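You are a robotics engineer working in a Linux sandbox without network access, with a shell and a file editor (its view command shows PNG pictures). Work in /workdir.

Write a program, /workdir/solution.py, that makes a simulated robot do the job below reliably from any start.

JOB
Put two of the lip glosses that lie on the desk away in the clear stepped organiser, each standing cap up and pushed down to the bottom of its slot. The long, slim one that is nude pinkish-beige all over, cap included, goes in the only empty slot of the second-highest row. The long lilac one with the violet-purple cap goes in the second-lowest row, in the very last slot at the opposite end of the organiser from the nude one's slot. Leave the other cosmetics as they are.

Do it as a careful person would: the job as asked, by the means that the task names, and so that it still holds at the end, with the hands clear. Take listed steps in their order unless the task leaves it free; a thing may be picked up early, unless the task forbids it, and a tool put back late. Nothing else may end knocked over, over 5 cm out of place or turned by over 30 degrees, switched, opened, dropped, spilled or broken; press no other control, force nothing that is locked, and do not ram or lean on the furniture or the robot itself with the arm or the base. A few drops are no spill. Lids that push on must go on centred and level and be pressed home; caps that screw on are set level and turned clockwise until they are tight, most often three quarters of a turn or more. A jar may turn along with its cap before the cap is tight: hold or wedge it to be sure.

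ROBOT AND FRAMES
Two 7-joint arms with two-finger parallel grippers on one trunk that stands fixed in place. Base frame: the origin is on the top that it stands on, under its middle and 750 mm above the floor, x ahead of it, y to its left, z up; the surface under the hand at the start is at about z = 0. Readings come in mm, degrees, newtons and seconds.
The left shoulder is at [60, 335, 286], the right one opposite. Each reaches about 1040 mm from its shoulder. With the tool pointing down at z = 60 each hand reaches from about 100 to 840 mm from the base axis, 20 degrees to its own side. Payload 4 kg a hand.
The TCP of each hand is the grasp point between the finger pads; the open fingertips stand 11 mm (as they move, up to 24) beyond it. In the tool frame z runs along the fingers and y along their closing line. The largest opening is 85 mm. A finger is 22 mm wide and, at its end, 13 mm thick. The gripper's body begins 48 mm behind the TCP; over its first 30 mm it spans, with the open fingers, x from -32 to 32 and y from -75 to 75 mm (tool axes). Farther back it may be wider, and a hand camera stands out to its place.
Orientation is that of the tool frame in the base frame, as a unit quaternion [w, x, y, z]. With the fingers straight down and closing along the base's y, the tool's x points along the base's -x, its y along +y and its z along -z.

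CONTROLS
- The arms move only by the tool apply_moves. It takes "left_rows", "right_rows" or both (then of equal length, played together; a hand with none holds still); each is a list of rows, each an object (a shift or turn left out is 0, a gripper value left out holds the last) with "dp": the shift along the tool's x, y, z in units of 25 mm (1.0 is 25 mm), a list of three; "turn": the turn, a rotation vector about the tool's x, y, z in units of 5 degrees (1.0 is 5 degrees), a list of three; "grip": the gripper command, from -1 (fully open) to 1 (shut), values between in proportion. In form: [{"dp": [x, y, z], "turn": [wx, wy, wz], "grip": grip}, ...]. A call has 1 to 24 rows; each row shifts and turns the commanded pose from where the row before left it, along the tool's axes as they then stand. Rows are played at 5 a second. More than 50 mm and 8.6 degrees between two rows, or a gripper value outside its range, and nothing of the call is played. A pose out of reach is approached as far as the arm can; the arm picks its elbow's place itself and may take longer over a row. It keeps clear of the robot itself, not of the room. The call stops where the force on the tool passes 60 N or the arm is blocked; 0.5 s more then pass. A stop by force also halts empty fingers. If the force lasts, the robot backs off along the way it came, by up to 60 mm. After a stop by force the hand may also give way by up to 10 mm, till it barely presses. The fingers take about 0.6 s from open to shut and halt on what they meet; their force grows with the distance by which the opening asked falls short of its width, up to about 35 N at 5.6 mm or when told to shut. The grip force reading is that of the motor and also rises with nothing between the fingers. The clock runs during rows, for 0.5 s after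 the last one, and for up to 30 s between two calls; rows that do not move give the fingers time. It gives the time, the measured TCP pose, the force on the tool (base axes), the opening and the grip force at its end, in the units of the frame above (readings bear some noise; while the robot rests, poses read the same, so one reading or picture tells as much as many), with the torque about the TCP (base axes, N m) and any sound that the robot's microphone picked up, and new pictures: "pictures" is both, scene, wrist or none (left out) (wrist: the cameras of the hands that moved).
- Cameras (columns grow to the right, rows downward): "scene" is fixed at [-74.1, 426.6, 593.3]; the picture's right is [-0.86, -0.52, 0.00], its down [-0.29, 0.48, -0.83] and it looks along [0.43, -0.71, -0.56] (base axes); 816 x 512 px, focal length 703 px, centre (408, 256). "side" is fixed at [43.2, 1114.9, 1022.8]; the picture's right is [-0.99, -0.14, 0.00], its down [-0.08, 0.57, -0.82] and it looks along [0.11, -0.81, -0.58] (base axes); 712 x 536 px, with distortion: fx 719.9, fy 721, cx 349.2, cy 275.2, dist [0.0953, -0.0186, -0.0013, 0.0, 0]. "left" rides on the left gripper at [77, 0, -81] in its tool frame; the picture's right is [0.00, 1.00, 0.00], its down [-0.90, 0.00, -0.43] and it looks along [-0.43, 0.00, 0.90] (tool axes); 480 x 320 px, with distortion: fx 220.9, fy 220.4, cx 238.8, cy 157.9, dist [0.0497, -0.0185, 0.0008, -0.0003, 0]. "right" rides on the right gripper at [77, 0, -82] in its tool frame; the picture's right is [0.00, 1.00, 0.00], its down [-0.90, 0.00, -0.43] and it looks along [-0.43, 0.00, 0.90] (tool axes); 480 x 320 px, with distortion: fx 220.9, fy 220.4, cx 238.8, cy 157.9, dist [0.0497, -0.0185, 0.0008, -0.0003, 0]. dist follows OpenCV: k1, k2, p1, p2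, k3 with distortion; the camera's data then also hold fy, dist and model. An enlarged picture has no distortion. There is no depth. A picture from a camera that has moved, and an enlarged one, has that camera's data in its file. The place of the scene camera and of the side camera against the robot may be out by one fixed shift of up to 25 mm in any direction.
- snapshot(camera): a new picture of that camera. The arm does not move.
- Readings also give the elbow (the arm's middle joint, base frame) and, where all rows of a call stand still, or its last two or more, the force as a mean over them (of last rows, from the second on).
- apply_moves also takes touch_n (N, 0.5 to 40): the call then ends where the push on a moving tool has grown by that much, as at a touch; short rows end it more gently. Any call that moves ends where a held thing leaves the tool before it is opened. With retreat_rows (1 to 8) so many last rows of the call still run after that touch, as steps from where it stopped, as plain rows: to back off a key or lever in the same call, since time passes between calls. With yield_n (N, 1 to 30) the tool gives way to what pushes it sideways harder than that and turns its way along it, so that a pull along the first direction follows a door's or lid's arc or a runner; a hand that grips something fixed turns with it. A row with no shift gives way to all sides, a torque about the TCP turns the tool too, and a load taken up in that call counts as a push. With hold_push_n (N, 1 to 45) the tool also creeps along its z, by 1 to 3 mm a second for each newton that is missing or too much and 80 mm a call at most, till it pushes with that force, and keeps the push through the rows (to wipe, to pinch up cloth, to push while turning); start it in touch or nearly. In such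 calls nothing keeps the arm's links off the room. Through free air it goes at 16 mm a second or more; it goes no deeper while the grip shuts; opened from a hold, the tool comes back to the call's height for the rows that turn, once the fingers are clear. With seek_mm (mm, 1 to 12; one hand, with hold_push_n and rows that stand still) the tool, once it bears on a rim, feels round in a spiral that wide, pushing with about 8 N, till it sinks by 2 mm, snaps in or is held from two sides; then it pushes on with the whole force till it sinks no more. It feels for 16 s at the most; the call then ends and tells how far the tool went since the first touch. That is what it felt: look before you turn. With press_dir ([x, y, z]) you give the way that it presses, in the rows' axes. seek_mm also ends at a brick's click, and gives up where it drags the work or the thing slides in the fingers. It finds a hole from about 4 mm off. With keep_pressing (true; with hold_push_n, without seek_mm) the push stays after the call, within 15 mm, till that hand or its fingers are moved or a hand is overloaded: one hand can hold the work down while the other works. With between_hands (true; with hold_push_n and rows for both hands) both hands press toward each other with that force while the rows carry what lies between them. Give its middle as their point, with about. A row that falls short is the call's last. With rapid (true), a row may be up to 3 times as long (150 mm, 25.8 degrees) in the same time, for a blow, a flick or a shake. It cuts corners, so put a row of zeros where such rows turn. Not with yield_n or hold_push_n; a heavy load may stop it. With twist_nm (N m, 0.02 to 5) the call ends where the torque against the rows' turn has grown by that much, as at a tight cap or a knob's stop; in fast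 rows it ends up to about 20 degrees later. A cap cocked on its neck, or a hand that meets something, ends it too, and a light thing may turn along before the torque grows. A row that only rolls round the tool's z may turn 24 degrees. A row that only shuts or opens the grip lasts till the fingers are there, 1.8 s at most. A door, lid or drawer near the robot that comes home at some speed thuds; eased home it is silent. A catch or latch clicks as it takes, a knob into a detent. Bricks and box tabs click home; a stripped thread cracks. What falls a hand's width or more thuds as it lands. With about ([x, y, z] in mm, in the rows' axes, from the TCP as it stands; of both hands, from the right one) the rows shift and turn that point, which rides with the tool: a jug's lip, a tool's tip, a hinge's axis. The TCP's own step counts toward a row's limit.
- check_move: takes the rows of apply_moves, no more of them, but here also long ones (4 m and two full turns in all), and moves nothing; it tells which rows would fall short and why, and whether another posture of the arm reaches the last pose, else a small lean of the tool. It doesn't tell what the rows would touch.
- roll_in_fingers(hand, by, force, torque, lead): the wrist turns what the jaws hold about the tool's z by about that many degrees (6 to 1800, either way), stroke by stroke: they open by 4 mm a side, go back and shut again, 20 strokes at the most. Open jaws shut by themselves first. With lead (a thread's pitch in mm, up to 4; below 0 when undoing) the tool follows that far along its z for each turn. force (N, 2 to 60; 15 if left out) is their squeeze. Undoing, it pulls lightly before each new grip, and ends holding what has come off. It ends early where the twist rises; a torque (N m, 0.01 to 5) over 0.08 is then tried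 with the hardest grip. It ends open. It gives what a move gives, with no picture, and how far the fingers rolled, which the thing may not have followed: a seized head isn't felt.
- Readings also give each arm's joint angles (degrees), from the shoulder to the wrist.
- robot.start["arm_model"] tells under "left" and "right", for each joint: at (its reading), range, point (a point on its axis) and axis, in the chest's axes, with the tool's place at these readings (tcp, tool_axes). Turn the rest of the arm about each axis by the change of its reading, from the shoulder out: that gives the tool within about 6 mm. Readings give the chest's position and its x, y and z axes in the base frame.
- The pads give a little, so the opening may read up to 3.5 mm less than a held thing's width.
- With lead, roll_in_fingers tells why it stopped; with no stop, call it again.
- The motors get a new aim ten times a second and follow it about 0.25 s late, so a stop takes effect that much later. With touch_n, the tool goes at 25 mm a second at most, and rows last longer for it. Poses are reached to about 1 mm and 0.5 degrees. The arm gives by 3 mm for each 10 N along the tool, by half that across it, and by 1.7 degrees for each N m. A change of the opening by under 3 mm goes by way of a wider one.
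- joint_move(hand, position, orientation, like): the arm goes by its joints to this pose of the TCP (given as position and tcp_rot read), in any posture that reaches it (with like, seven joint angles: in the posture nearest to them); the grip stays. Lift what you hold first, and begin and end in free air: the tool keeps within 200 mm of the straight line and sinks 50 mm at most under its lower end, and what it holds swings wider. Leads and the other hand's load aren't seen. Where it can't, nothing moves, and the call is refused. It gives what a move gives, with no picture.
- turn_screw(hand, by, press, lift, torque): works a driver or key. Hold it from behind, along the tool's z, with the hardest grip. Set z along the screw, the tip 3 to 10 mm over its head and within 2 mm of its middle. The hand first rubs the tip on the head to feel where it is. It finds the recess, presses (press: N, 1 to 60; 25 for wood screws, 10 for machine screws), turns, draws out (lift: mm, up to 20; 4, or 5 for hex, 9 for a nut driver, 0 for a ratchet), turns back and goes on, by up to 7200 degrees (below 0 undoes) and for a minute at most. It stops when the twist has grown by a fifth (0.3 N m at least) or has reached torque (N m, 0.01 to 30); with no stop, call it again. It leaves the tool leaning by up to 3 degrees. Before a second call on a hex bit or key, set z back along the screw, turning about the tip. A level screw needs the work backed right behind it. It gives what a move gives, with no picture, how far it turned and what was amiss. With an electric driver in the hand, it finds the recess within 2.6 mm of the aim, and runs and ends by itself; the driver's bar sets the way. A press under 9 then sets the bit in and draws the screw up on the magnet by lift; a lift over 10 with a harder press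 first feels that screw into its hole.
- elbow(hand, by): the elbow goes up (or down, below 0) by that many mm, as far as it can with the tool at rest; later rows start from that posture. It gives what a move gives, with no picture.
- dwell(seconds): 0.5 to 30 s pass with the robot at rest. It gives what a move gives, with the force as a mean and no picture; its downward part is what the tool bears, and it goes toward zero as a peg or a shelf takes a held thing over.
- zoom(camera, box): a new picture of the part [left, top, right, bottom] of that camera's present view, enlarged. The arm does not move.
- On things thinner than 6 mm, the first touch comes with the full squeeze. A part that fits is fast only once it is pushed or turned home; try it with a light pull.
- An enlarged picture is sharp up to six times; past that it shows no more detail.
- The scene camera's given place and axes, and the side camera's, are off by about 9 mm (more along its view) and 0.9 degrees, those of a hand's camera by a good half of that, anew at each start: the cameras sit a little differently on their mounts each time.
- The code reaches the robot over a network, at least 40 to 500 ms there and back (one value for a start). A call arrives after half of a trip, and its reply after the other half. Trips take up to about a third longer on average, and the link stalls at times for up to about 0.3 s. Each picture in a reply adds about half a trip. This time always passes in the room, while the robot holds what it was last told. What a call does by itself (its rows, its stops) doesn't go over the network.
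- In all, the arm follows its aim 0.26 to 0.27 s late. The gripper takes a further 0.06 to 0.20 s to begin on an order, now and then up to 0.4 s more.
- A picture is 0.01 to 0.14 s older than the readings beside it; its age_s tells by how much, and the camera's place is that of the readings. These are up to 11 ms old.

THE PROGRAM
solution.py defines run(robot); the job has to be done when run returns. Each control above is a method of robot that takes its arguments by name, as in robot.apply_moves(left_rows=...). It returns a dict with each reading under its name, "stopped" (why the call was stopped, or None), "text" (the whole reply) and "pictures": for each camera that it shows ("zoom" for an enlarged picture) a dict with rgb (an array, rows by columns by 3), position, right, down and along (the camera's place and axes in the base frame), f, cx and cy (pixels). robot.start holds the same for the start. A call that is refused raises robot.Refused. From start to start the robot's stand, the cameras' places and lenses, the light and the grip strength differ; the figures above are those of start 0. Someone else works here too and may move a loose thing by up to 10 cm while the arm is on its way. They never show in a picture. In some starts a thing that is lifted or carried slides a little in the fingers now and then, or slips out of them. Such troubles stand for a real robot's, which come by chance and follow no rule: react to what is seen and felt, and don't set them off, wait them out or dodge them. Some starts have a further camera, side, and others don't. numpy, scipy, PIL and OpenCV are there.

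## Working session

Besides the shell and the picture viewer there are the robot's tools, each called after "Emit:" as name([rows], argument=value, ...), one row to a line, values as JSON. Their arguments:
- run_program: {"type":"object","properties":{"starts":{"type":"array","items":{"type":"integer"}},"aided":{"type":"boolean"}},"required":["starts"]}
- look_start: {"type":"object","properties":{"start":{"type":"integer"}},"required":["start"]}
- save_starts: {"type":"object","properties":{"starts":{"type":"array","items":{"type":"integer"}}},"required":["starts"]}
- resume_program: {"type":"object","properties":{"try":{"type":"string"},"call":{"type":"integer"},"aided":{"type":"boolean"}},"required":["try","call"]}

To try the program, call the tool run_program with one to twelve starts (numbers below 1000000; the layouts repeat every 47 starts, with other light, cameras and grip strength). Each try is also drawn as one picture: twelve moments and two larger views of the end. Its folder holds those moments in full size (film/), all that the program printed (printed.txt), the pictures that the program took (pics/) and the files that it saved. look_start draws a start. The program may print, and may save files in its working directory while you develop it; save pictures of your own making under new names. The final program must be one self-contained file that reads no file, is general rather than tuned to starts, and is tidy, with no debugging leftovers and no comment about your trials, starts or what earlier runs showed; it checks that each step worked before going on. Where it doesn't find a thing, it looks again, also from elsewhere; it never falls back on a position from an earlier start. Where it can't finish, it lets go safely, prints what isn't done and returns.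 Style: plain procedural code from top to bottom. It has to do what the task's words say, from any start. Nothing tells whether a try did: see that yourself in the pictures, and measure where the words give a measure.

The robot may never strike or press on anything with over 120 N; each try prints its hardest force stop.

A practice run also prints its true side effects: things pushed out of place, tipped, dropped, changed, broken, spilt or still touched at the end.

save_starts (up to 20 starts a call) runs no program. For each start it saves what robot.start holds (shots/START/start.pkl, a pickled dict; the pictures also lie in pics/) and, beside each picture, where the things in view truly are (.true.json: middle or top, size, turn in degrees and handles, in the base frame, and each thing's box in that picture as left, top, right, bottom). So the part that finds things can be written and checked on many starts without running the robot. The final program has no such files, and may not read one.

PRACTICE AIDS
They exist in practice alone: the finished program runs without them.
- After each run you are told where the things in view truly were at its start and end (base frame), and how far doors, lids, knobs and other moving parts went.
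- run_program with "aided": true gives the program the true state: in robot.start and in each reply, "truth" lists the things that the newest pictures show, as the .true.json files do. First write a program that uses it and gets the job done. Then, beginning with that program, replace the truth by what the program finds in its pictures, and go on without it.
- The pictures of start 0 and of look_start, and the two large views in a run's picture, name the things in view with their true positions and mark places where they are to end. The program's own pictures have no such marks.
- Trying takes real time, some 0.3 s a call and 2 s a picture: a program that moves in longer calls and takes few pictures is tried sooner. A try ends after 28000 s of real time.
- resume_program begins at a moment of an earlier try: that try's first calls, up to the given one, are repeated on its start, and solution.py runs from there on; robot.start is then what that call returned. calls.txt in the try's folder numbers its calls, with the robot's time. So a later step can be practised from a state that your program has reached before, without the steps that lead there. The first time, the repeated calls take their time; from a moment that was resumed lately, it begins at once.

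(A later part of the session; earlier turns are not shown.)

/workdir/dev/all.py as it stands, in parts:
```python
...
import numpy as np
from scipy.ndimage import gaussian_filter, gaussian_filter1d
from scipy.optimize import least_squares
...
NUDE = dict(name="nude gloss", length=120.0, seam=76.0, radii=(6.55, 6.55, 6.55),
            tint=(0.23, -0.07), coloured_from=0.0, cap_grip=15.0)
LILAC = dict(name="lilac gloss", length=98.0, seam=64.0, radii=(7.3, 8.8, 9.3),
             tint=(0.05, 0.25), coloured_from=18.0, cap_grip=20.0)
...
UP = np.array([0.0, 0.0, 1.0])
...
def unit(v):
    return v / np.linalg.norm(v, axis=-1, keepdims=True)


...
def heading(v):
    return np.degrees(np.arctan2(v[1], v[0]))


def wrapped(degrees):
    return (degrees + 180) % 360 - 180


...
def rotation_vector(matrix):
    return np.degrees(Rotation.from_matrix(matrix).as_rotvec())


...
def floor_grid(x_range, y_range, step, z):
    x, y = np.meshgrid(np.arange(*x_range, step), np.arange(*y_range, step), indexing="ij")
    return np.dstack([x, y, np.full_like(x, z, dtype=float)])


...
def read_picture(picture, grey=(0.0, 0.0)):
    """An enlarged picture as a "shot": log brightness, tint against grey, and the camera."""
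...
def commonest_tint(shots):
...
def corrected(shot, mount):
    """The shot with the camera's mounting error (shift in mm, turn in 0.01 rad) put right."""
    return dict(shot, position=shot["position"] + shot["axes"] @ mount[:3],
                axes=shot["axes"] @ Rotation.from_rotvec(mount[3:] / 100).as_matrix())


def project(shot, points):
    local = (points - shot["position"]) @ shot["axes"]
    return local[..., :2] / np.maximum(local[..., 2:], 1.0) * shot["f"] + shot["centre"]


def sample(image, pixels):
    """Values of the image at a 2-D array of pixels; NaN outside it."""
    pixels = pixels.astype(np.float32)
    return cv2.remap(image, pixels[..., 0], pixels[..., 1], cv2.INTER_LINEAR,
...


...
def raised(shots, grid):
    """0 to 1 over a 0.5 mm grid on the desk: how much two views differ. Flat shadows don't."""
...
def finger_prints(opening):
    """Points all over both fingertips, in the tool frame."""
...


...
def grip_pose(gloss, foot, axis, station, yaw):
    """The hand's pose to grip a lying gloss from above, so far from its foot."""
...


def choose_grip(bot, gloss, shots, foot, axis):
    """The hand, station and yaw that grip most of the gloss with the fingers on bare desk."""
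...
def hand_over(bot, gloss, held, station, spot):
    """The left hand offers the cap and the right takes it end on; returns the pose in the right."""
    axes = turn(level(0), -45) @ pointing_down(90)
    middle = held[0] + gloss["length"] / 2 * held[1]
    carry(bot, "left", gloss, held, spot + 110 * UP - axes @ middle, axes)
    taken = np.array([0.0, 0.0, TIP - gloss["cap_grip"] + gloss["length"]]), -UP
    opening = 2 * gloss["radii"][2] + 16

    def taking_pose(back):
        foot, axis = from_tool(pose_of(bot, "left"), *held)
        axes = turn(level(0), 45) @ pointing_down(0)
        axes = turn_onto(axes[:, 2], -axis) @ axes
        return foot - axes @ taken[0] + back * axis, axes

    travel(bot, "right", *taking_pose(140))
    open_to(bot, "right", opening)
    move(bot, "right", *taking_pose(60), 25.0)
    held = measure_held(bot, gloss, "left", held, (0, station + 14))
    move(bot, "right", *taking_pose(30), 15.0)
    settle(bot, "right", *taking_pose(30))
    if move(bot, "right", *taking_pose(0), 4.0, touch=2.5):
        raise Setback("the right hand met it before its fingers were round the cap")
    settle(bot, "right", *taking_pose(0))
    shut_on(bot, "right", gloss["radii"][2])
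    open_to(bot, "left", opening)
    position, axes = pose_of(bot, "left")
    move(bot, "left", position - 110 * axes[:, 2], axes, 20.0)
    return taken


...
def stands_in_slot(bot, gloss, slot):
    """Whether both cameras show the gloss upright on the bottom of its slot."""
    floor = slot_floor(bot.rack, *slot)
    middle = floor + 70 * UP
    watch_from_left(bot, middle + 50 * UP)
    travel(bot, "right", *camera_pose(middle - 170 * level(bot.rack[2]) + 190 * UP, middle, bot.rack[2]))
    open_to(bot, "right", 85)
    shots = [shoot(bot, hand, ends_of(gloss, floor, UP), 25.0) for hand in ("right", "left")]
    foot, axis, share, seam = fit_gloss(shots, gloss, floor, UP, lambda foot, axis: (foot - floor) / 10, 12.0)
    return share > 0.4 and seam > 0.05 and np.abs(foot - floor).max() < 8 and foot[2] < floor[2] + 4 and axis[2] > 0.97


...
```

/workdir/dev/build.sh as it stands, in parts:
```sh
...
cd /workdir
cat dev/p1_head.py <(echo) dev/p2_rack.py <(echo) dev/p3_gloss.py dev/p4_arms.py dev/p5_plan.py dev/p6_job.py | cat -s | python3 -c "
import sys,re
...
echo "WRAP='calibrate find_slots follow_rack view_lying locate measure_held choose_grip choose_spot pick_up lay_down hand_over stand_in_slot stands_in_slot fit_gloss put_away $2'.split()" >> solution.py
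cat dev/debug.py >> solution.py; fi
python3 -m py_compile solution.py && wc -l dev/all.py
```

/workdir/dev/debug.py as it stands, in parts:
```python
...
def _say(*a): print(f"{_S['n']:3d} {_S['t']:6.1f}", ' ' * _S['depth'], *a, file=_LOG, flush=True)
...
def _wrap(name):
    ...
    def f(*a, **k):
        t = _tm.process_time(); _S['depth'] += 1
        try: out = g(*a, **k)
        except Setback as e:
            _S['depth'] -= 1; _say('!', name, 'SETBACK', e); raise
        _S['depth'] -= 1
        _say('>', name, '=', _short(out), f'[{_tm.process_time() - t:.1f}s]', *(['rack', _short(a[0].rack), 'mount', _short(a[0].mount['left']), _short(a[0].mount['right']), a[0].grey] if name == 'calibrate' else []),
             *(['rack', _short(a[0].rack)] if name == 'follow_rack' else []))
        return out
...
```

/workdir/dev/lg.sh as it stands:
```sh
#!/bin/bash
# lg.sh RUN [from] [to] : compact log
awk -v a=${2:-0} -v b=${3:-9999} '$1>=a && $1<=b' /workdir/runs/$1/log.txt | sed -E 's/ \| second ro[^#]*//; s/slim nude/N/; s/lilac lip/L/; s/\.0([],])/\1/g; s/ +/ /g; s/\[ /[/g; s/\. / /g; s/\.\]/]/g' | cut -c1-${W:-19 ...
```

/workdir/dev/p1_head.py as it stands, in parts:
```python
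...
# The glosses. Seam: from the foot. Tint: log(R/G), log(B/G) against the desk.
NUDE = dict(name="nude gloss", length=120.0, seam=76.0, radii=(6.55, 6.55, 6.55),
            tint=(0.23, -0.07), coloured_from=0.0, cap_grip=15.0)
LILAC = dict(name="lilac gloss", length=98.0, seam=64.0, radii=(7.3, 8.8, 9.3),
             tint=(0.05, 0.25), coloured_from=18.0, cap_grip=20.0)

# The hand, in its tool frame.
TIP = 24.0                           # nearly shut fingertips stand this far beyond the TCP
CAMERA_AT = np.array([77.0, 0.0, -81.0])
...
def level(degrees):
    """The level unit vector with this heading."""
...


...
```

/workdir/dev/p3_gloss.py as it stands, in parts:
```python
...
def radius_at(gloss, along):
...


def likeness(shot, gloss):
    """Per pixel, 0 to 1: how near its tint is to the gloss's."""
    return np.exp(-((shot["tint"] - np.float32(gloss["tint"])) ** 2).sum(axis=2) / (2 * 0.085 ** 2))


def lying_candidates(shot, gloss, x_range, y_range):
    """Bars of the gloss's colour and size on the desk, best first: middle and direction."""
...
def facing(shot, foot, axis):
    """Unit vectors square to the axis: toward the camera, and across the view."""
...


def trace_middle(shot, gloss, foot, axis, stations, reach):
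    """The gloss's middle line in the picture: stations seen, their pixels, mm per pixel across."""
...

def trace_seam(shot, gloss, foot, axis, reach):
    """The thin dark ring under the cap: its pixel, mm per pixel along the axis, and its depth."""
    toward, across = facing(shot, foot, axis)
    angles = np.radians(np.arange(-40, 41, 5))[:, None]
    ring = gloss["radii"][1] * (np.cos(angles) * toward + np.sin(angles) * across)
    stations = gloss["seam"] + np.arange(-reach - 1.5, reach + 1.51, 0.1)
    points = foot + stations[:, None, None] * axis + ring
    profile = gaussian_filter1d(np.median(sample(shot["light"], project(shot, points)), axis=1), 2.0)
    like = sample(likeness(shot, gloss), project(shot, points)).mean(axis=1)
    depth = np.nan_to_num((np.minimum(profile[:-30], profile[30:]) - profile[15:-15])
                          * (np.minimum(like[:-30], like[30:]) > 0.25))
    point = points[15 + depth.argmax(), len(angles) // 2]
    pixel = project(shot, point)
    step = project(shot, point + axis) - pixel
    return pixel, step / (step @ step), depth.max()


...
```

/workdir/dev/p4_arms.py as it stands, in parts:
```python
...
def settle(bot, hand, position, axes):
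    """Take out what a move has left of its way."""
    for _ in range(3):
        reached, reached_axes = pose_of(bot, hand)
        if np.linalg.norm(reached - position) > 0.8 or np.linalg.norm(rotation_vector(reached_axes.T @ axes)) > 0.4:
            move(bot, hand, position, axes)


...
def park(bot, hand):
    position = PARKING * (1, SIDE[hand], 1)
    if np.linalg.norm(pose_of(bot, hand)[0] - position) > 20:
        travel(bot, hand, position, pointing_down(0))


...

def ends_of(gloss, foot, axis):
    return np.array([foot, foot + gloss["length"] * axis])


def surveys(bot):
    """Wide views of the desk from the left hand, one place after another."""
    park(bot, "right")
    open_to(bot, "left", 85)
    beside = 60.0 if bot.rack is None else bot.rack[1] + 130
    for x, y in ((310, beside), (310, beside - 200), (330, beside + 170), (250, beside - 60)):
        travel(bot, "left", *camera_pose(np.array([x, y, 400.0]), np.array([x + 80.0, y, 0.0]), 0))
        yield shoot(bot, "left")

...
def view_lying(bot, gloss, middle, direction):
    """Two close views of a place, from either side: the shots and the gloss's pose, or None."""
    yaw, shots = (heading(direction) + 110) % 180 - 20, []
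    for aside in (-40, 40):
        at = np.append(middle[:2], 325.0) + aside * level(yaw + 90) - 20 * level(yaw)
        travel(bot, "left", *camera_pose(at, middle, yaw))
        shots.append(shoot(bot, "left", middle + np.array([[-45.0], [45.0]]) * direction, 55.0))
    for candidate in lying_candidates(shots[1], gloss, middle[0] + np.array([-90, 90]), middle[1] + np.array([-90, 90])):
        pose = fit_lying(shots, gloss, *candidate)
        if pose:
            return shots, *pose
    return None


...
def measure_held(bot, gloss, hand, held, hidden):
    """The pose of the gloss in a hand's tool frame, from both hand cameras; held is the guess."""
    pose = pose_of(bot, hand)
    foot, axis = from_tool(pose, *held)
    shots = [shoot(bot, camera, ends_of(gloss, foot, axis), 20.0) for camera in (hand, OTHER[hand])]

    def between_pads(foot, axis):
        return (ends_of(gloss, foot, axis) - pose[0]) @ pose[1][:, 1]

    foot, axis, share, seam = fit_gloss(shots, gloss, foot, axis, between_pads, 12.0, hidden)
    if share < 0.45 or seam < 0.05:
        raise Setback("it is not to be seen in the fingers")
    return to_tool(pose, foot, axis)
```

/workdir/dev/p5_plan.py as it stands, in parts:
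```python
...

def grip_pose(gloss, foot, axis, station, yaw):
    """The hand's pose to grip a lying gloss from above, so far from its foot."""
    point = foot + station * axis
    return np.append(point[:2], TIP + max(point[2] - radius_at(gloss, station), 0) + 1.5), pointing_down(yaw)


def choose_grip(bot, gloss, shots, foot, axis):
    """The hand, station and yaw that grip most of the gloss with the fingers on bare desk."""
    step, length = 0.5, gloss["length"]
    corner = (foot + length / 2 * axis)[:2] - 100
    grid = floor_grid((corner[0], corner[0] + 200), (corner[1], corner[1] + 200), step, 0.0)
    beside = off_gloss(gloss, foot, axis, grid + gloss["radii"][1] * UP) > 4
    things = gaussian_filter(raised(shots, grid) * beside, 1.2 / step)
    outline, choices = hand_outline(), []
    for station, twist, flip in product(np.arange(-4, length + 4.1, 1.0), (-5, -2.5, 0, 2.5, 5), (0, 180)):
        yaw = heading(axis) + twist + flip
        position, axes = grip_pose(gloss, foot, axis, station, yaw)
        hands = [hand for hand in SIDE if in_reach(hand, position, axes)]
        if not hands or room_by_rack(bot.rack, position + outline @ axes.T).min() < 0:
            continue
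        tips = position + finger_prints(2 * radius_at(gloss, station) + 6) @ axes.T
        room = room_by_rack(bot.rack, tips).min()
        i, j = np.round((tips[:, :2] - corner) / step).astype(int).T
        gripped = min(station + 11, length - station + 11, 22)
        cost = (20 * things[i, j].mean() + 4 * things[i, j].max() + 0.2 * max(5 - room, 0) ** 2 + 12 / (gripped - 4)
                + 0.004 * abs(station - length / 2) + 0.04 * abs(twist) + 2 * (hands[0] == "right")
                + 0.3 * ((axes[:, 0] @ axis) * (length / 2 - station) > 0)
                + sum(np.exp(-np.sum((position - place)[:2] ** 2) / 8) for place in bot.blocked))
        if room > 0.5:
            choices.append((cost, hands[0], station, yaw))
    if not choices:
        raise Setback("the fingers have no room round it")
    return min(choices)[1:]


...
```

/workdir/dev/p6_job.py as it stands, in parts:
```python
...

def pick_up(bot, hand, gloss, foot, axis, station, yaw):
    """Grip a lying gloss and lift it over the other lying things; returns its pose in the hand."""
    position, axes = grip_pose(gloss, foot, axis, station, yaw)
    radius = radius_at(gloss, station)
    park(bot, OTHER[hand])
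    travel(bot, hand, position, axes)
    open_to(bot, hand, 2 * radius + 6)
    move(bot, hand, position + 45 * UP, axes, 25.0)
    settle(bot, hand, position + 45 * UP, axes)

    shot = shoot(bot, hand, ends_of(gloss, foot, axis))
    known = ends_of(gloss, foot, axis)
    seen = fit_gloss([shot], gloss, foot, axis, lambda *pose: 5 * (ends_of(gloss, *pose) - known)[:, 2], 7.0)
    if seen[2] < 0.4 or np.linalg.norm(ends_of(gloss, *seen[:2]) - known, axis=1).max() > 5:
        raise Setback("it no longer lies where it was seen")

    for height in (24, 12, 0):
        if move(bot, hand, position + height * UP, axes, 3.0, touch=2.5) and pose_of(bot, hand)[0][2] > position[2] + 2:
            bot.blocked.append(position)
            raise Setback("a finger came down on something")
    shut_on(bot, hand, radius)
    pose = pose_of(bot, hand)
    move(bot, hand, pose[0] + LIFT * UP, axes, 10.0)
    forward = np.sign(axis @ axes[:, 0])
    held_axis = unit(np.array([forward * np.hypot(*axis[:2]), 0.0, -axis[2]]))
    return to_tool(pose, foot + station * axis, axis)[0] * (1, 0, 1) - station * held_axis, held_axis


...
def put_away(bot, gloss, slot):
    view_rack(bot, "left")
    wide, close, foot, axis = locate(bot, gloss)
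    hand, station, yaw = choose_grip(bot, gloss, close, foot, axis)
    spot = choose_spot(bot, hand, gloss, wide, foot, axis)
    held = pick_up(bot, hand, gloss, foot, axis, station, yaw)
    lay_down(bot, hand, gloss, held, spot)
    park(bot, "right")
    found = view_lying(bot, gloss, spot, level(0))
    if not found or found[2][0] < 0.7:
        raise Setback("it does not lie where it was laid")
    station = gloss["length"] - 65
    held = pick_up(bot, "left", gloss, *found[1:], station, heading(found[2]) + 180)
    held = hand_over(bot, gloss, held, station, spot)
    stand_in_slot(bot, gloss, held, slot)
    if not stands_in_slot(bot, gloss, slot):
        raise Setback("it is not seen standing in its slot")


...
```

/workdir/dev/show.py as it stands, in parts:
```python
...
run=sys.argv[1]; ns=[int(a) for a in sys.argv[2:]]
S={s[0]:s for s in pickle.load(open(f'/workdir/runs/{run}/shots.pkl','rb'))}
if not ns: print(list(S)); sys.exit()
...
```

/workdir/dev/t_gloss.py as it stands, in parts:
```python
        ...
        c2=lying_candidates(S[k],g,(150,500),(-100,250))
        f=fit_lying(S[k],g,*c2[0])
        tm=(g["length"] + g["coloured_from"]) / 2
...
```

View /workdir/pics/m.png

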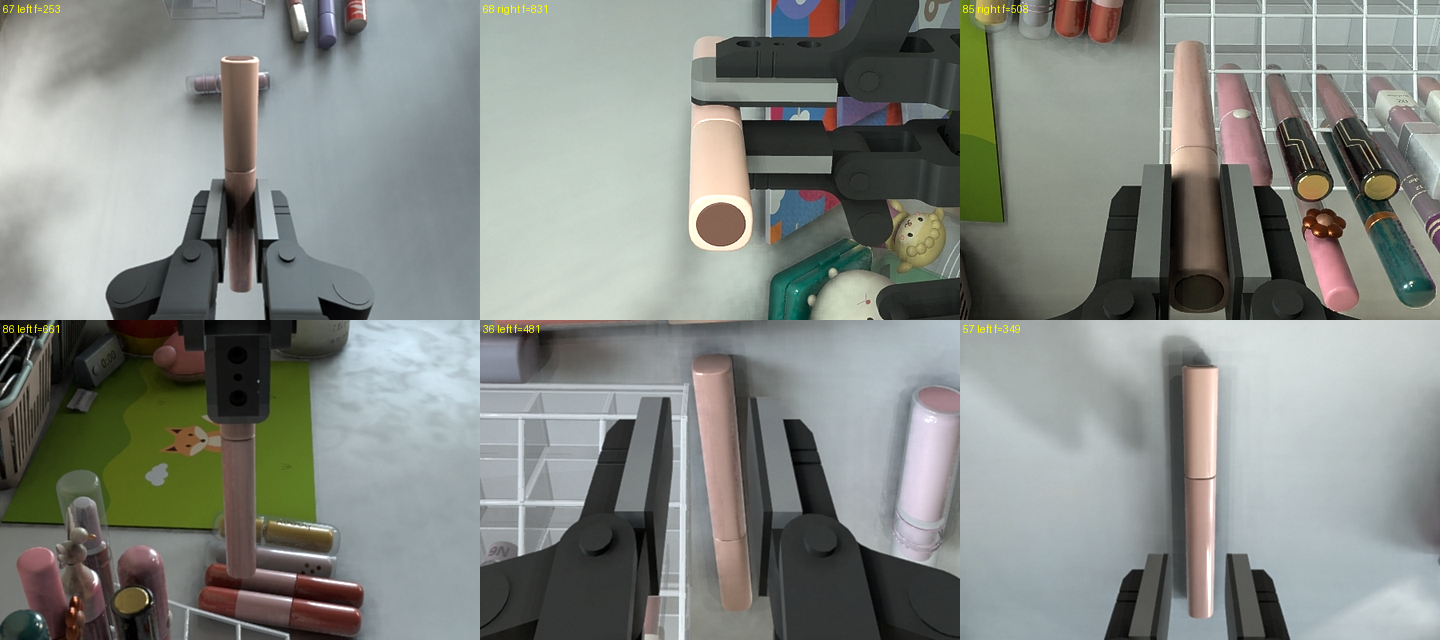

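```bash
cd /workdir; python3 - <<'E'
s=open('dev/p3_gloss.py').read()
old=s[s.index("def trace_seam("):]
s=s.replace(old,'''def mark_point(shot, gloss, foot, axis, station):
    """The point of the seam, or of an end's outline, that the camera sees at this station."""
    ahead = (shot["position"] - foot) @ axis
    face_seen = (station == 0 and ahead < 0) or (station == gloss["length"] and ahead > station)
    return foot + station * axis + (-1 if face_seen else 1) * radius_at(gloss, station) * facing(shot, foot, axis)[0]


def mark_strength(shot, gloss, foot, axis, station, shifts):
    """For each shift along the axis, how clearly the seam or an end shows there; 1 is clear."""
    point = mark_point(shot, gloss, foot, axis, station)
    pixel_size = 1 / np.linalg.norm(project(shot, point + axis) - project(shot, point))
    band = np.arange(-2.5, 2.6, 0.5)[:, None] * facing(shot, foot, axis)[1]
    like = likeness(shot, gloss)

    def profile(image, offset):
        values = sample(image, project(shot, point + (shifts + offset)[:, None, None] * axis + band))
        return gaussian_filter1d(values.mean(axis=1), 2.0, mode="nearest")

    gap = max(1.5, 3 * pixel_size)
    if station == gloss["seam"]:
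        before, after = (profile(shot["light"], offset) - profile(shot["light"], 0) for offset in (-gap, gap))
        line = np.maximum(np.minimum(before, after), np.minimum(-before, -after))
        return np.nan_to_num(line / 0.1 * (np.minimum(profile(like, -gap), profile(like, gap)) > 0.25))
    steps = [profile(like, -k * gap) - profile(like, k * gap) for k in (0.3, 0.8, 1.5, 2.2)]
    return np.nan_to_num(np.mean(steps, axis=0) / 0.6 * (1 if station else -1))


def trace_marks(shots, gloss, foot, axis, stations, reach):
    """The seam and ends that agree on one shift: shot, station, pixel, mm per pixel, strength."""
    shifts = np.arange(-reach, reach + 0.01, 0.1)
    pairs = list(product(shots, stations))
    strengths = np.array([mark_strength(shot, gloss, foot, axis, station, shifts) for shot, station in pairs])
    agreement = gaussian_filter1d(maximum_filter1d(strengths.clip(0, 1), 15).sum(axis=0), 5.0, mode="nearest")
    strengths *= np.abs(shifts - shifts[agreement.argmax()]) < 2.0
    marks = []
    for (shot, station), strength in zip(pairs, strengths):
        if strength.max() > 0.4:
            point = mark_point(shot, gloss, foot, axis, station) + shifts[strength.argmax()] * axis
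            step = project(shot, point + axis) - project(shot, point)
            marks.append((shot, station, project(shot, point), step / (step @ step), min(strength.max(), 1)))
    return marks


def fit_gloss(shots, gloss, foot, axis, expect, reach, hidden=(-1, -1)):
    """Fit a pose to the shots, leaving out a hidden stretch of the gloss.

    expect(foot, axis) gives the misfits of what is known beforehand. Returns foot, axis,
    the share of the body that is seen as fitted, and how many of its marks are seen.
    """
    stations, mark_stations = (at[(at < hidden[0]) | (at > hidden[1])] for at in (
        np.arange(gloss["coloured_from"] + 5, gloss["length"] - 3, 4.0), np.array([0, gloss["seam"], gloss["length"]])))
    first_foot, first_axis = foot, axis
    sideways = np.array(facing(shots[0], foot, axis))

    def pose(x):
        return first_foot + x[:3], unit(first_axis + x[3:] @ sideways / 100)

    def misfits(x):
        foot, axis = pose(x)
        lines = [((project(shot, foot + at[:, None] * axis) - pixels) * per_pixel).sum(axis=1)
                 for shot, (at, pixels, per_pixel) in zip(shots, middles)]
        slides = [2 * strength * (project(shot, mark_point(shot, gloss, foot, axis, at)) - pixel) @ per_pixel
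                  for shot, at, pixel, per_pixel, strength in marks]
        return np.concatenate(lines), np.concatenate([slides or [x[:3] @ first_axis], expect(foot, axis), x / 30])

    def all_misfits(x):
        lines, others = misfits(x)
        return np.concatenate([lines / (1 + (lines / softness) ** 2) ** 0.35, others])

    x, marks = np.zeros(5), []
    for stage, width in enumerate((reach, 4.0, 2.0)):
        softness = width / 3
        middles = [trace_middle(shot, gloss, *pose(x), stations, width) for shot in shots]
        if stage > 0:
            marks = trace_marks(shots, gloss, *pose(x), mark_stations, reach)
        x = least_squares(all_misfits, x, max_nfev=40).x
    share = (np.abs(misfits(x)[0]) < 1.0).sum() / (len(stations) * len(shots))
    return *pose(x), share, sum(mark[4] for mark in marks)


def fit_lying(shots, gloss, middle, direction):
    """The pose of a gloss on the desk, its cap's end told by the seam; None if it is not one."""
    def on_desk(foot, axis):
        return 5 * (ends_of(gloss, foot, axis)[:, 2] - gloss["radii"][::2])

    to_middle = (gloss["length"] + gloss["coloured_from"]) / 2
    fits = [fit_gloss(shots, gloss, middle - to_middle * axis, axis, on_desk, 7.0) for axis in (direction, -direction)]
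    worse, better = sorted(fits, key=lambda fit: fit[3])
    return better[:2] if better[2] > 0.6 and better[3] > worse[3] + 0.5 else None
''')
s=s.replace('''def likeness(shot, gloss):
    """Per pixel, 0 to 1: how near its tint is to the gloss's."""
    return np.exp(-((shot["tint"] - np.float32(gloss["tint"])) ** 2).sum(axis=2) / (2 * 0.085 ** 2))
''','''def ends_of(gloss, foot, axis):
    return np.array([foot, foot + gloss["length"] * axis])


def likeness(shot, gloss):
    """Per pixel, 0 to 1: how near its tint is to the gloss's, or to a somewhat deeper one."""
    if gloss["name"] not in shot:
        tint = np.float32(gloss["tint"])
        nearest = np.clip(shot["tint"] @ tint / (tint @ tint), 1.0, 1.4)[..., None] * tint
        shot[gloss["name"]] = np.exp(-((shot["tint"] - nearest) ** 2).sum(axis=2) / (2 * 0.085 ** 2))
    return shot[gloss["name"]]
''')
open('dev/p3_gloss.py','w').write(s)
s=open('dev/p4_arms.py').read()
s=s.replace('''def ends_of(gloss, foot, axis):
    return np.array([foot, foot + gloss["length"] * axis])


''','')
s=s.replace("foot, axis, share, seam = fit_gloss(shots, gloss, foot, axis, between_pads, 12.0, hidden)\n    if share < 0.45 or seam < 0.05:","foot, axis, share, marks = fit_gloss(shots, gloss, foot, axis, between_pads, 12.0, hidden)\n    if share < 0.45 or marks < 0.8:")
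s=s.replace("np.linalg.norm(reached - position) > 0.8 or np.linalg.norm(rotation_vector(reached_axes.T @ axes)) > 0.4","np.linalg.norm(reached - position) > 1.3 or np.linalg.norm(rotation_vector(reached_axes.T @ axes)) > 0.5")
s=s.replace("for _ in range(3):\n        reached","for _ in range(2):\n        reached")
open('dev/p4_arms.py','w').write(s)
s=open('dev/p6_job.py').read()
s=s.replace("foot, axis, share, seam = fit_gloss","foot, axis, share, marks = fit_gloss").replace("seam > 0.05","marks > 0.8")
s=s.replace("held, (0, station + 14))","held, (station - 30, station + 14))")
open('dev/p6_job.py','w').write(s)
s=open('dev/p1_head.py').read()
s=s.replace("import gaussian_filter, gaussian_filter1d","import gaussian_filter, gaussian_filter1d, maximum_filter1d")
open('dev/p1_head.py','w').write(s)
s=open('dev/debug.py').read()
s=s.replace("        _S['depth'] -= 1\n        _say('>'","        _S['depth'] -= 1\n        if name == 'calibrate': _SHOTS.append((-1, dict(a[0].mount), dict(a[0].grey), a[0].rack))\n        _say('>'")
open('dev/debug.py','w').write(s)
E
dev/build.sh debug; sed -i 's/fit_lying(S\[k\],g/fit_lying([S[k]],g/' dev/t_gloss.py
cat > dev/t_g2.py <<'E'
import pickle,time,sys
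exec(open('dev/all.py').read())
np.set_printoptions(precision=2,suppress=True,linewidth=170)
CAL=pickle.load(open('dev/cal6.pkl','rb'))
for n,(s,dy) in enumerate([(1,100),(6,0),(8,50),(10,100),(24,0),(26,50)]):
    o=pickle.load(open(f'runs/006_start{s}/out.pkl','rb'))
    m,r=CAL[s,'L']
    grey=commonest_tint([read_picture(o[k]['pictures']['zoom']) for k in ('L0','L1','L2','survey2')])
    S={k:corrected(read_picture(o[k]['pictures']['zoom'],grey),m) for k in ('survey','nude','lilac')}
    for q,(k,g) in enumerate((('nude',NUDE),('lilac',LILAC))):
        c=lying_candidates(S['survey'],g,(100,600),(-300,420))
        c2=lying_candidates(S[k],g,(150,500),(-100,250))
        f=fit_lying([S[k]],g,*c2[0])
        tm=(g["length"] + g["coloured_from"]) / 2
        print(s,k,len(c),c[0][0]-[0,dy,0],'foot',f[0]-[0,dy,0],round(heading(f[1]),1),np.array([fit_gloss([S[k]],g,c2[0][0]-tm*a,a,lambda f,a:[5*(f[2]-7),500*a[2]],7.)[2:] for a in (c2[0][1],-c2[0][1])]).ravel(), [ (mk[1],round(mk[4],1),round(float((project(S[k],mark_point(S[k],g,*f,mk[1]))-mk[2])@mk[3]),1)) for mk in trace_marks([S[k]],g,*f,[0,g['seam'],g['length']],7)])
E
python3 dev/t_g2.py | sed 's/np.float32//g'
```

```text
968 dev/all.py
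1 nude 2 [380.5   27.5    6.55] foot [320.78  19.78   6.52] 6.5 [1.   2.85 1.   1.85] [(0, 1, -1.0), (76.0, 1, 0.2), (120.0, (0.8), 1.1)]
1 lilac 3 [266.5  14.    8.8] foot [261.32 -44.37   7.3 ] 84.7 [1.   2.   1.   0.46] [(64.0, 1, -1.0), (98.0, 1, 1.0)]
6 nude 3 [380.5   28.5    6.55] foot [319.97  20.67   6.52] 6.6 [1.   2.97 1.   1.97] [(0, 1, -1.1), (76.0, 1, 0.0), (120.0, (1.0), 1.1)]
6 lilac 3 [265.   13.5   8.8] foot [260.79 -43.42   7.3 ] 84.7 [1.   2.   1.   0.49] [(64.0, 1, -0.8), (98.0, 1, 0.9)]
8 nude 3 [382.    29.5    6.55] foot [321.28  22.01   6.52] 6.4 [1. 3. 1. 2.] [(0, 1, -1.2), (76.0, 1, 0.1), (120.0, 1, 1.1)]
8 lilac 3 [266.5  14.5   8.8] foot [261.75 -42.06   7.3 ] 84.6 [1.   2.   1.   0.48] [(64.0, 1, -0.8), (98.0, 1, 0.9)]
10 nude 3 [380.5   29.     6.55] foot [321.43  21.55   6.51] 6.5 [1. 3. 1. 2.] [(0, 1, -1.2), (76.0, 1, 0.0), (120.0, 1, 1.1)]
10 lilac 3 [268.   15.5   8.8] foot [262.59 -42.46   7.3 ] 85.0 [1.   2.   0.94 0.45] [(64.0, 1, -1.0), (98.0, 1, 0.9)]
24 nude 3 [382.    28.5    6.55] foot [321.62  20.36   6.51] 6.6 [1. 3. 1. 2.] [(0, 1, -1.3), (76.0, 1, 0.1), (120.0, 1, 1.2)]
24 lilac 3 [266.5  13.5   8.8] foot [262.11 -43.81   7.3 ] 84.8 [1.   2.   1.   0.45] [(64.0, 1, -0.8), (98.0, 1, 0.8)]
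26 nude 3 [380.5   29.5    6.55] foot [321.05  21.38   6.51] 6.7 [1. 3. 1. 2.] [(0, 1, -1.1), (76.0, 1, 0.1), (120.0, 1, 1.0)]
26 lilac 3 [266.5  14.5   8.8] foot [261.93 -42.68   7.3 ] 84.7 [1.   2.   1.   0.49] [(64.0, 1, -1.0), (98.0, 1, 0.9)]
```

Emit:
run_program(starts=[0], aided=true)

```text
start 0: the program ran to its end; ended at 316 s after 189 calls; force stops 0; side effects: none; picture: runs/008_start0/film.png
truly, at the start (base frame, mm): slim nude lip gloss middle [364.0, 26.0, 7.0], turned -83.0 degrees; third row sixth slot top [402.0, -129.0, 16.0], turned -89.0 degrees; lilac lip gloss middle [266.0, -5.0, 8.0], turned -6.0 degrees; second row first slot top [375.0, 0.0, 8.0], turned -89.0 degrees; grey-blue glasses sleeve middle [593.0, -345.0, 122.0], turned -90.0 degrees; beige square lip gloss wand middle [427.0, 0.0, 103.0], turned -90.0 degrees; black sunglasses middle [548.0, -381.0, 94.0], turned -98.0 degrees; small wire sunglasses middle [528.0, -331.0, 65.0], turned -90.0 degrees; pale pink basket left handle middle [569.0, -290.0, 79.0], turned to -0.0 degrees (shut 0.0, open 104.0); brick-red lip gloss wand middle [428.0, -130.0, 95.0], turned -90.0 degrees; plum lip gloss wand middle [427.0, -22.0, 103.0], turned -90.0 degrees; square dusty pink lip gloss wand middle [401.0, -1.0, 79.0], turned -90.0 degrees; dark teal lip gloss wand middle [427.0, -47.0, 103.0], turned -90.0 degrees; pale pink basket right handle middle [569.0, -401.0, 79.0], turned to -0.0 degrees (shut 0.0, open 104.0); blue tissue pack middle [556.0, -302.0, 35.0], turned -89.0 degrees; lens wipe box middle [544.0, -325.0, 32.0], turned -90.0 degrees
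truly, at the end (base frame, mm): slim nude lip gloss middle [403.0, -130.0, 58.0], turned -178.0 degrees; third row sixth slot top [402.0, -129.0, 16.0], turned -89.0 degrees; lilac lip gloss middle [375.0, 0.0, 44.0], turned 160.0 degrees; second row first slot top [375.0, 0.0, 8.0], turned -89.0 degrees; sweet tub lid middle [451.0, -530.0, 109.0], turned -128.0 degrees; green-capped pen cap middle [552.0, 342.0, 123.0], turned -59.0 degrees; mint pen cap middle [566.0, 371.0, 130.0], turned -59.0 degrees; grey-blue click pen button middle [598.0, 376.0, 168.0], slid to -0.0 (shut 0.0, open 5.0); black sunglasses middle [548.0, -381.0, 94.0], turned -98.0 degrees; grey-capped pen cap middle [557.0, 326.0, 119.0], turned -59.0 degrees; short black pen cap middle [581.0, 375.0, 123.0], turned -58.0 degrees; lilac highlighter pen cap middle [570.0, 315.0, 123.0], turned -58.0 degrees; white and lime pen button middle [614.0, 363.0, 166.0], slid to -0.0 (shut 0.0, open 5.0); grey-blue glasses sleeve middle [593.0, -345.0, 122.0], turned -90.0 degrees; small wire sunglasses middle [528.0, -331.0, 65.0], turned -90.0 degrees; powder compact lid middle [400.0, -466.0, 25.0], turned to 0.1 degrees (shut 0.0, open 100.0)
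truly, parts that move: pale pink basket left handle turns from 0 (shut) to 104 (open) degrees: -0 at the start, -0 to -0 on the way, -0 at the end; pale pink basket right handle turns from 0 (shut) to 104 (open) degrees: -0 at the start, -0 to -0 on the way, -0 at the end; grey-blue click pen button slides from 0 (shut) to 5 (open) mm: -0 at the start, -0 to -0 on the way, -0 at the end; white and lime pen button slides from 0 (shut) to 5 (open) mm: -0 at the start, -0 to -0 on the way, -0 at the end; powder compact lid turns from 0 (shut) to 100 (open) degrees: 0.1 at the start, 0.1 to 0.1 on the way, 0.1 at the end
lilac gloss: a finger came down on something
```

```bash
cd /workdir; dev/lg.sh 008_start0 20 | grep -v ' q \[' | grep -v 'fit_gloss\|= None' | cut -c1-120; dev/lg.sh 008_start0 86 97 | grep ' q \[' | sed -E 's/\| L[^#]*//; s/q \[[^]]*\]//' | cut -c1-120;  dev/lg.sh 008_start0 174 185 | grep ' q \[' | sed -E 's/# N[^|]*//; s/q \[[^]]*\]//' | cut -c1-120
python3 - <<'E'
import pickle
S=pickle.load(open('/workdir/runs/008_start0/shots.pkl','rb'))
seen=set()
for s in S[::-1]:
    if s[0]>0 and s[4]:
        t=s[4] if isinstance(s[4],list) else s[4]['things']
        for x in t:
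            if ('lilac lip' in x['name'] or 'slim nude' in x['name']) and x['name'] not in seen: seen.add(x['name']); print(s[0],x)
print([s[0] for s in S])
E
cat > dev/t_p2.py <<'E'
import pickle,time,sys
exec(open('dev/all.py').read())
from PIL import Image
def load(run):
    S=pickle.load(open(f'runs/{run}/shots.pkl','rb')); cal=[s for s in S if s[0]==-1][-1]
    return {s[0]:corrected(read_picture(s[2],cal[2][s[1]['camera']]),cal[1][s[1]['camera']]) for s in S if s[0]>0},cal[3]
if __name__=='__main__':
    import re
    runs=sys.argv[1:]; W=Image.new('RGB',(min(1500,500*len(runs)),250*((len(runs)+2)//3)))
    for n,run in enumerate(runs):
        S,rack=load(run); bot=SimpleNamespace(rack=rack,blocked=[]); done=set(); out=run
        for m in re.finditer(r'(\d+) +[\d.]+ +> locate = \(shot, \(shot, shot\), \[([^]]*)\], \[([^]]*)\]',open(f'runs/{run}/log.txt').read()):
            k=int(m[1]); foot=np.array(m[2].split(),float); axis=unit(np.array(m[3].split(),float)); q=int(foot[2]>7); g=(NUDE,LILAC)[q]
            if q in done: continue
            done.add(q); ks=sorted(S); sh=[S[ks[ks.index(k)-1]],S[k]]
            c=lying_candidates(sh[1],g,(foot[0]-120,foot[0]+140),(foot[1]-120,foot[1]+140))[0]; foot,axis=fit_lying(sh,g,*c)
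            ch=choose_grip(bot,g,sh,foot,axis); out+=f' | {ch[0]} {ch[1]} {wrapped(ch[2]-heading(axis)):.1f}'
            mid=foot+axis*g['length']/2
            G=floor_grid((mid[0]-100,mid[0]+100),(mid[1]-100,mid[1]+100),.5,0)
            c=raised(sh,G); l=np.nan_to_num(np.exp(sample(sh[0]['light'],project(sh[0],G+8*UP)))); l*=130/np.median(l[l>0])
            im=np.dstack([l+c*150,l,l]).clip(0,255)
            p,a=grip_pose(g,foot,axis,ch[1],ch[2]); T=p+finger_prints(2*radius_at(g,ch[1])+6)@a.T
            ij=np.round((T[:,:2]-G[0,0,:2])/.5).astype(int); im[ij[:,0],ij[:,1]]=(0,255,0)
            i,j=((20,80),(80,110))[q]; W.paste(Image.fromarray(im.astype(np.uint8)[i:i+250,j:j+250]),(n%3*500+q*250,n//3*250))
        print(out)
    W.save('pics/m.png')
E
python3 dev/t_p2.py 008_start0
```

```text
 20 35.6 > calibrate = (shot, shot, shot, shot) [1.4s] rack [387.7 -64.5 0.7] mount [1.5 -2.9 8.6 0.1 -1.1 0.2] [-4 -7.8
 20 35.6 > find_slots = ((5, 2), (0, 1)) [6.1s]
 23 42.4 > follow_rack = True [0.0s] rack [387.5 -64.8 0.7]
 29 52.0 > view_lying = ((shot, shot), [320.2 21.3 6.5], [0.994 0.113 -0 ]) [0.5s]
 29 52.0 > locate = (shot, (shot, shot), [320.2 21.3 6.5], [0.994 0.113 -0 ]) [2.1s]
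 29 52.0 > choose_grip = (left, -2.00, 1.47) [0.7s]
 29 52.0 > choose_spot = [360 220 0] [0.1s]
 40 72.0 > pick_up = ([-2.1 0 18.8], [-1 0 0]) [0.1s]
 49 86.6 > view_lying = ((shot, shot), [298.9 221.7 6.5], [0.999 0.037 -0 ]) [0.5s]
 58 102.8 > pick_up = ([-55.1 0 19.3], [1 0 0]) [0.1s]
 64 113.6 > measure_held = ([-54.4 -0.4 21.4], [1 0.012 -0.021]) [0.1s]
 70 123.3 > hand_over = ([0 0 129], [-0 -0 -1]) [0.2s]
 72 125.8 > follow_rack = True [0.1s] rack [387.5 -64 0.7]
 74 128.4 > follow_rack = True [0.1s] rack [387.6 -64.6 0.7]
 79 133.2 > measure_held = ([1.5 1.5 127.3], [0.003 -0.009 -1 ]) [0.1s]
 92 151.5 > stands_in_slot = True [0.2s]
 96 161.6 > follow_rack = True [0.0s] rack [387 -64.9 0.7]
102 168.4 > view_lying = ((shot, shot), [261.6 -43 7.3], [0.09 0.996 0.02 ]) [0.5s]
102 168.4 > locate = (shot, (shot, shot), [261.6 -43 7.3], [0.09 0.996 0.02 ]) [2.1s]
102 168.4 > choose_grip = (left, 25.00, 84.86) [1.0s]
102 168.4 > choose_spot = [360 220 0] [0.1s]
110 184.1 ! pick_up SETBACK a finger came down on something
110 184.1 ! put_away SETBACK a finger came down on something
113 189.4 > follow_rack = True [0.1s] rack [387.3 -64.8 0.7]
120 197.5 > view_lying = ((shot, shot), [261.5 -42.9 7.3], [0.09 0.996 0.02 ]) [0.6s]
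120 197.5 > locate = (shot, (shot, shot), [261.5 -42.9 7.3], [0.09 0.996 0.02 ]) [2.5s]
120 197.5 > choose_grip = (left, 29.00, 84.81) [1.2s]
120 197.5 > choose_spot = [360 220 0] [0.1s]
130 216.5 > pick_up = ([29.4 -0 18.2], [-1 0 -0.02]) [0.1s]
141 237.9 > view_lying = ((shot, shot), [310.3 218.8 7.3], [1 -0.003 0.02 ]) [0.5s]
150 254.2 > pick_up = ([-33.5 0 17.9], [1 0 -0.02]) [0.1s]
156 265.5 > measure_held = ([-31.7 -0.1 17 ], [1 0.016 -0.011]) [0.2s]
162 274.9 > hand_over = ([0 0 102], [-0 -0 -1]) [0.2s]
166 281.1 > follow_rack = True [0.0s] rack [387.5 -64.5 0.7]
168 282.7 > follow_rack = True [0.0s] rack [387.5 -64.6 0.7]
173 286.9 > measure_held = ([0.9 -0.1 100.4], [-0.016 -0 -1 ]) [0.1s]
186 304.5 > stands_in_slot = True [0.2s]
 86 146.7  r 6 [405.1 -130 183.2] w 20.1 F [0.4 -0.5 0.2]  # N [403, -130, 58] y-178.0 t0 ## 
 87 147.7  l 2 [402.8 24 214 ] w 84.7 F [-0.3 0.1 -0.3]  # N [403, -130, 58] y-178.0 t0 ## 
 88 148.7  r 2 [403.8 -132 212.2] w 20.1 F [0.5 0.2 0.8]  # N [403, -130, 58] y-178.0 t0 ## 
 89 150.0  r 4 [326.2 -129.5 217.9] w 20.1 F [-0.1 -0.9 -0.1]  # N [403, -130, 58] y-178.0 t0 ## 
 90 151.5  r 1 [326 -129.6 217.4] w 85.3 F [-1.6 -0.1 0.1]  # N [403, -130, 58] y-178.0 t0 ## 
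 93 155.4  r 9 [392.8 -397 301.7] w 85.3 F [0 0.4 -0.5]  # N [403, -130, 58] y-178.0 t0 ## 
 94 160.8  l 24 [369 -65.1 208.6] w 84.7 F [0 -0.2 0 ]  # N [403, -130, 58] y-178.0 t0 ## 
 95 161.6  l 1 [369 -65.2 208.9] w 84.7 F [0.6 -0.2 -0.5]  # N [403, -130, 58] y-178.0 t0 ## 
 97 163.6  l 6 [366.6 66.6 301.7] w 84.7 F [-0.3 -0.3 0 ]  # N [403, -130, 58] y-178.0 t0 ## 
174 288.6  r 4 [373.3 -2.7 152.6] w 17.8 F [-0.3 0.2 0.4]  | L [375, -3, 88] y160.0 t1## 
175 289.6  r 2 [373.2 0.1 152.9] w 17.8 F [0.1 -0.1 -0.5]  | L [375, 0, 89] y161.0 t0## 
176 292.6  r 12 [373.2 -0.1 121.6] w 17.8 F [-0.1 -0.2 0.4]  | L [374, 0, 58] y160.0 t0## 
177 293.9  r 4 [372.4 -0.1 114.9] w 17.8 F [0.5 -0.8 -0.9]  | L [374, 0, 51] y160.0 t0## 
178 296.5  r 14 [373.2 0.6 108 ] w 17.8 F [0.6 -0.2 0.4]  | L [375, 0, 44] y160.0 t0## stopped in row 10 (right hand): t
179 297.5  r 1 [372.3 0 108.1] w 26.1 F [1.2 -0.1 0.5]  | L [375, 0, 44] y160.0 t0## 
180 299.5  r 7 [372.5 0.8 148.1] w 26.1 F [0.8 0.7 -0.2]  | L [375, 0, 44] y160.0 t0## 
181 300.5  l 2 [373.6 154.2 209.3] w 85.2 F [0.1 -0.3 -0.6]  | L [375, 0, 44] y160.0 t0## 
182 301.7  r 3 [373.3 0.8 210.6] w 26.1 F [-0.5 0.6 -0.1]  | L [375, 0, 44] y160.0 t0## 
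183 303.1  r 4 [299.9 -0.7 215.2] w 26.1 F [-0.8 0.1 -0.2]  | L [375, 0, 44] y160.0 t0## 
184 304.5  r 1 [300.2 -0.7 215.2] w 85.4 F [0 -0.1 -0.3]  | L [375, 0, 44] y160.0 t0## 
186 {'name': 'slim nude lip gloss', 'centre': [403.0, -130.0, 58.0], 'size': [13.0, 13.0, 84.0], 'yaw': -178.0, 'tilt': 0, 'foot_top_z': [16.0, 100.0]}
186 {'name': 'lilac lip gloss', 'centre': [375.0, 0.0, 44.0], 'size': [17.0, 17.0, 72.0], 'yaw': 160.0, 'tilt': 0, 'foot_top_z': [8.0, 80.0]}
186 {'name': 'lilac lip gloss wand', 'centre': [375.0, 0.0, 67.0], 'size': [18.0, 18.0, 73.0], 'yaw': 160.0, 'tilt': 0, 'foot_top_z': [30.0, 103.0]}
118 {'name': 'slim nude lip gloss wand', 'centre': [403.0, -130.0, 87.0], 'size': [13.0, 13.0, 92.0], 'yaw': -178.0, 'tilt': 0, 'foot_top_z': [41.0, 134.0]}
[3, 5, 7, 9, 11, -1, 14, 16, 18, 20, -1, 23, 25, 27, 29, 35, 47, 49, 53, 63, 64, 72, 74, 78, 79, 91, 92, 96, 98, 100, 102, 107, 113, 116, 118, 120, 125, 139, 141, 145, 155, 156, 166, 168, 172, 173, 185, 186]
008_start0 | left -2.0 -5.0 | left 26.0 0.0
```

View /workdir/pics/m.png

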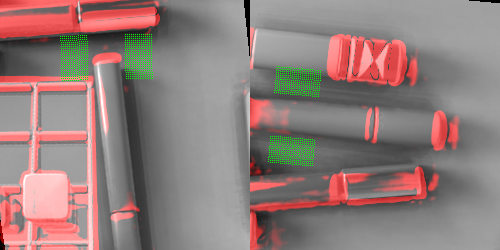

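```bash
cd /workdir; dev/lg.sh 008_start0 108 112 | grep ' q \[' | sed -E 's/# N[^|]*//; s/q \[[^]]*\]//' | cut -c1-120; python3 - <<'E'
s=open('dev/p1_head.py').read()
s=s.replace("length=120.0, seam=76.0","length=118.5, seam=75.0").replace("length=98.0, seam=64.0","length=96.0, seam=62.5").replace("cap_grip=15.0","cap_grip=13.0").replace("cap_grip=20.0","cap_grip=18.0")
s=s.replace('''
# The hand, in its tool frame.''','''BLEED = 1.5                          # a gloss's colour shows this far beyond its ends

# The hand, in its tool frame.''')
open('dev/p1_head.py','w').write(s)
s=open('dev/p3_gloss.py').read()
old=s[s.index('''    ahead = (shot["position"] - foot) @ axis'''):s.index("def mark_strength(")]
s=s.replace(old,'''    outward = (station == gloss["length"]) * 1.0 - (station == 0)
    middle = foot + (station + outward * BLEED) * axis
    face_seen = outward * (shot["position"] - middle) @ axis > 0
    return middle + (-1 if face_seen else 1) * radius_at(gloss, station) * facing(shot, foot, axis)[0]


''')
open('dev/p3_gloss.py','w').write(s)
s=open('dev/p4_arms.py').read()
s=s.replace('''    for aside in (-40, 40):
        at = np.append(middle[:2], 325.0) + aside * level(yaw + 90) - 20 * level(yaw)
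''','''    for aside in (50, -50):
        at = np.append(middle[:2], 325.0) + aside * level(yaw + 30) - 10 * level(yaw)
''')
s=s.replace("PARKING * (1","PARKING * (1")
open('dev/p4_arms.py','w').write(s)
s=open('dev/p5_plan.py').read()
s=s.replace('''def grip_pose(gloss, foot, axis, station, yaw):
    """The hand's pose to grip a lying gloss from above, so far from its foot."""
    point = foot + station * axis
''','''def grip_pose(gloss, foot, axis, station, yaw, aside=0.0):
    """The hand's pose to grip a lying gloss from above, so far from its foot."""
    point = foot + station * axis + aside * level(yaw + 90)
''')
s=s.replace('''    for station, twist, flip in product(np.arange(-4, length + 4.1, 1.0), (-5, -2.5, 0, 2.5, 5), (0, 180)):
        yaw = heading(axis) + twist + flip
        position, axes = grip_pose(gloss, foot, axis, station, yaw)
''','''    stations = np.concatenate([np.arange(-5, 5), np.arange(5, length - 5, 2), length + np.arange(-4, 6)])
    for station, twist, aside, flip in product(stations, (-4, 0, 4), (-1.2, 0, 1.2), (0, 180)):
        yaw = heading(axis) + twist + flip
        position, axes = grip_pose(gloss, foot, axis, station, yaw, aside)
''')
s=s.replace("0.04 * abs(twist) +","0.04 * abs(twist) + 0.3 * abs(aside) +").replace("choices.append((cost, hands[0], station, yaw))","choices.append((cost, hands[0], (station, yaw, aside)))")
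open('dev/p5_plan.py','w').write(s)
s=open('dev/p6_job.py').read()
s=s.replace("def pick_up(bot, hand, gloss, foot, axis, station, yaw):","def pick_up(bot, hand, gloss, foot, axis, station, yaw, aside=0.0):").replace("grip_pose(gloss, foot, axis, station, yaw)","grip_pose(gloss, foot, axis, station, yaw, aside)")
s=s.replace("hand, station, yaw = choose_grip","hand, grip = choose_grip").replace("pick_up(bot, hand, gloss, foot, axis, station, yaw)\n","pick_up(bot, hand, gloss, foot, axis, *grip)\n")
open('dev/p6_job.py','w').write(s)
s=open('dev/t_p2.py').read()
s=s.replace("ch=choose_grip(bot,g,sh,foot,axis); out+=f' | {ch[0]} {ch[1]} {wrapped(ch[2]-heading(axis)):.1f}'","h,gr=choose_grip(bot,g,sh,foot,axis); ch=(h,*gr); out+=f' | {ch[0]} {ch[1]} {wrapped(ch[2]-heading(axis)):.1f} {ch[3]}'").replace("grip_pose(g,foot,axis,ch[1],ch[2])","grip_pose(g,foot,axis,*gr)")
open('dev/t_p2.py','w').write(s)
E
dev/build.sh debug
```

```text
108 181.2  l 9 [263.6 -18.5 50.6] w 22.5 F [-0.2 -0.1 0.2]  | L [266, -5, 8] y-6.0 t89## 
109 183.0  l 6 [264.1 -18.6 37.9] w 22.0 F [0.3 -0.1 0.5]  | L [266, -5, 8] y-6.0 t89## 
110 184.1  l 6 [264.9 -18.8 37.2] w 22.5 F [0.1 -0.1 0.6]  | L [266, -5, 8] y-6.0 t89## stopped in row 3 (left hand): th
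111 185.8  l 6 [265.2 -19.1 209.2] w 22.5 F [0.4 -0.2 -0.5]  | L [266, -5, 8] y-6.0 t89## 
112 189.4  l 15 [369.9 -62.7 210.4] w 22.5 F [-0.7 -0.6 -0.5]  | L [266, -5, 8] y-6.0 t89## 
971 dev/all.py
```

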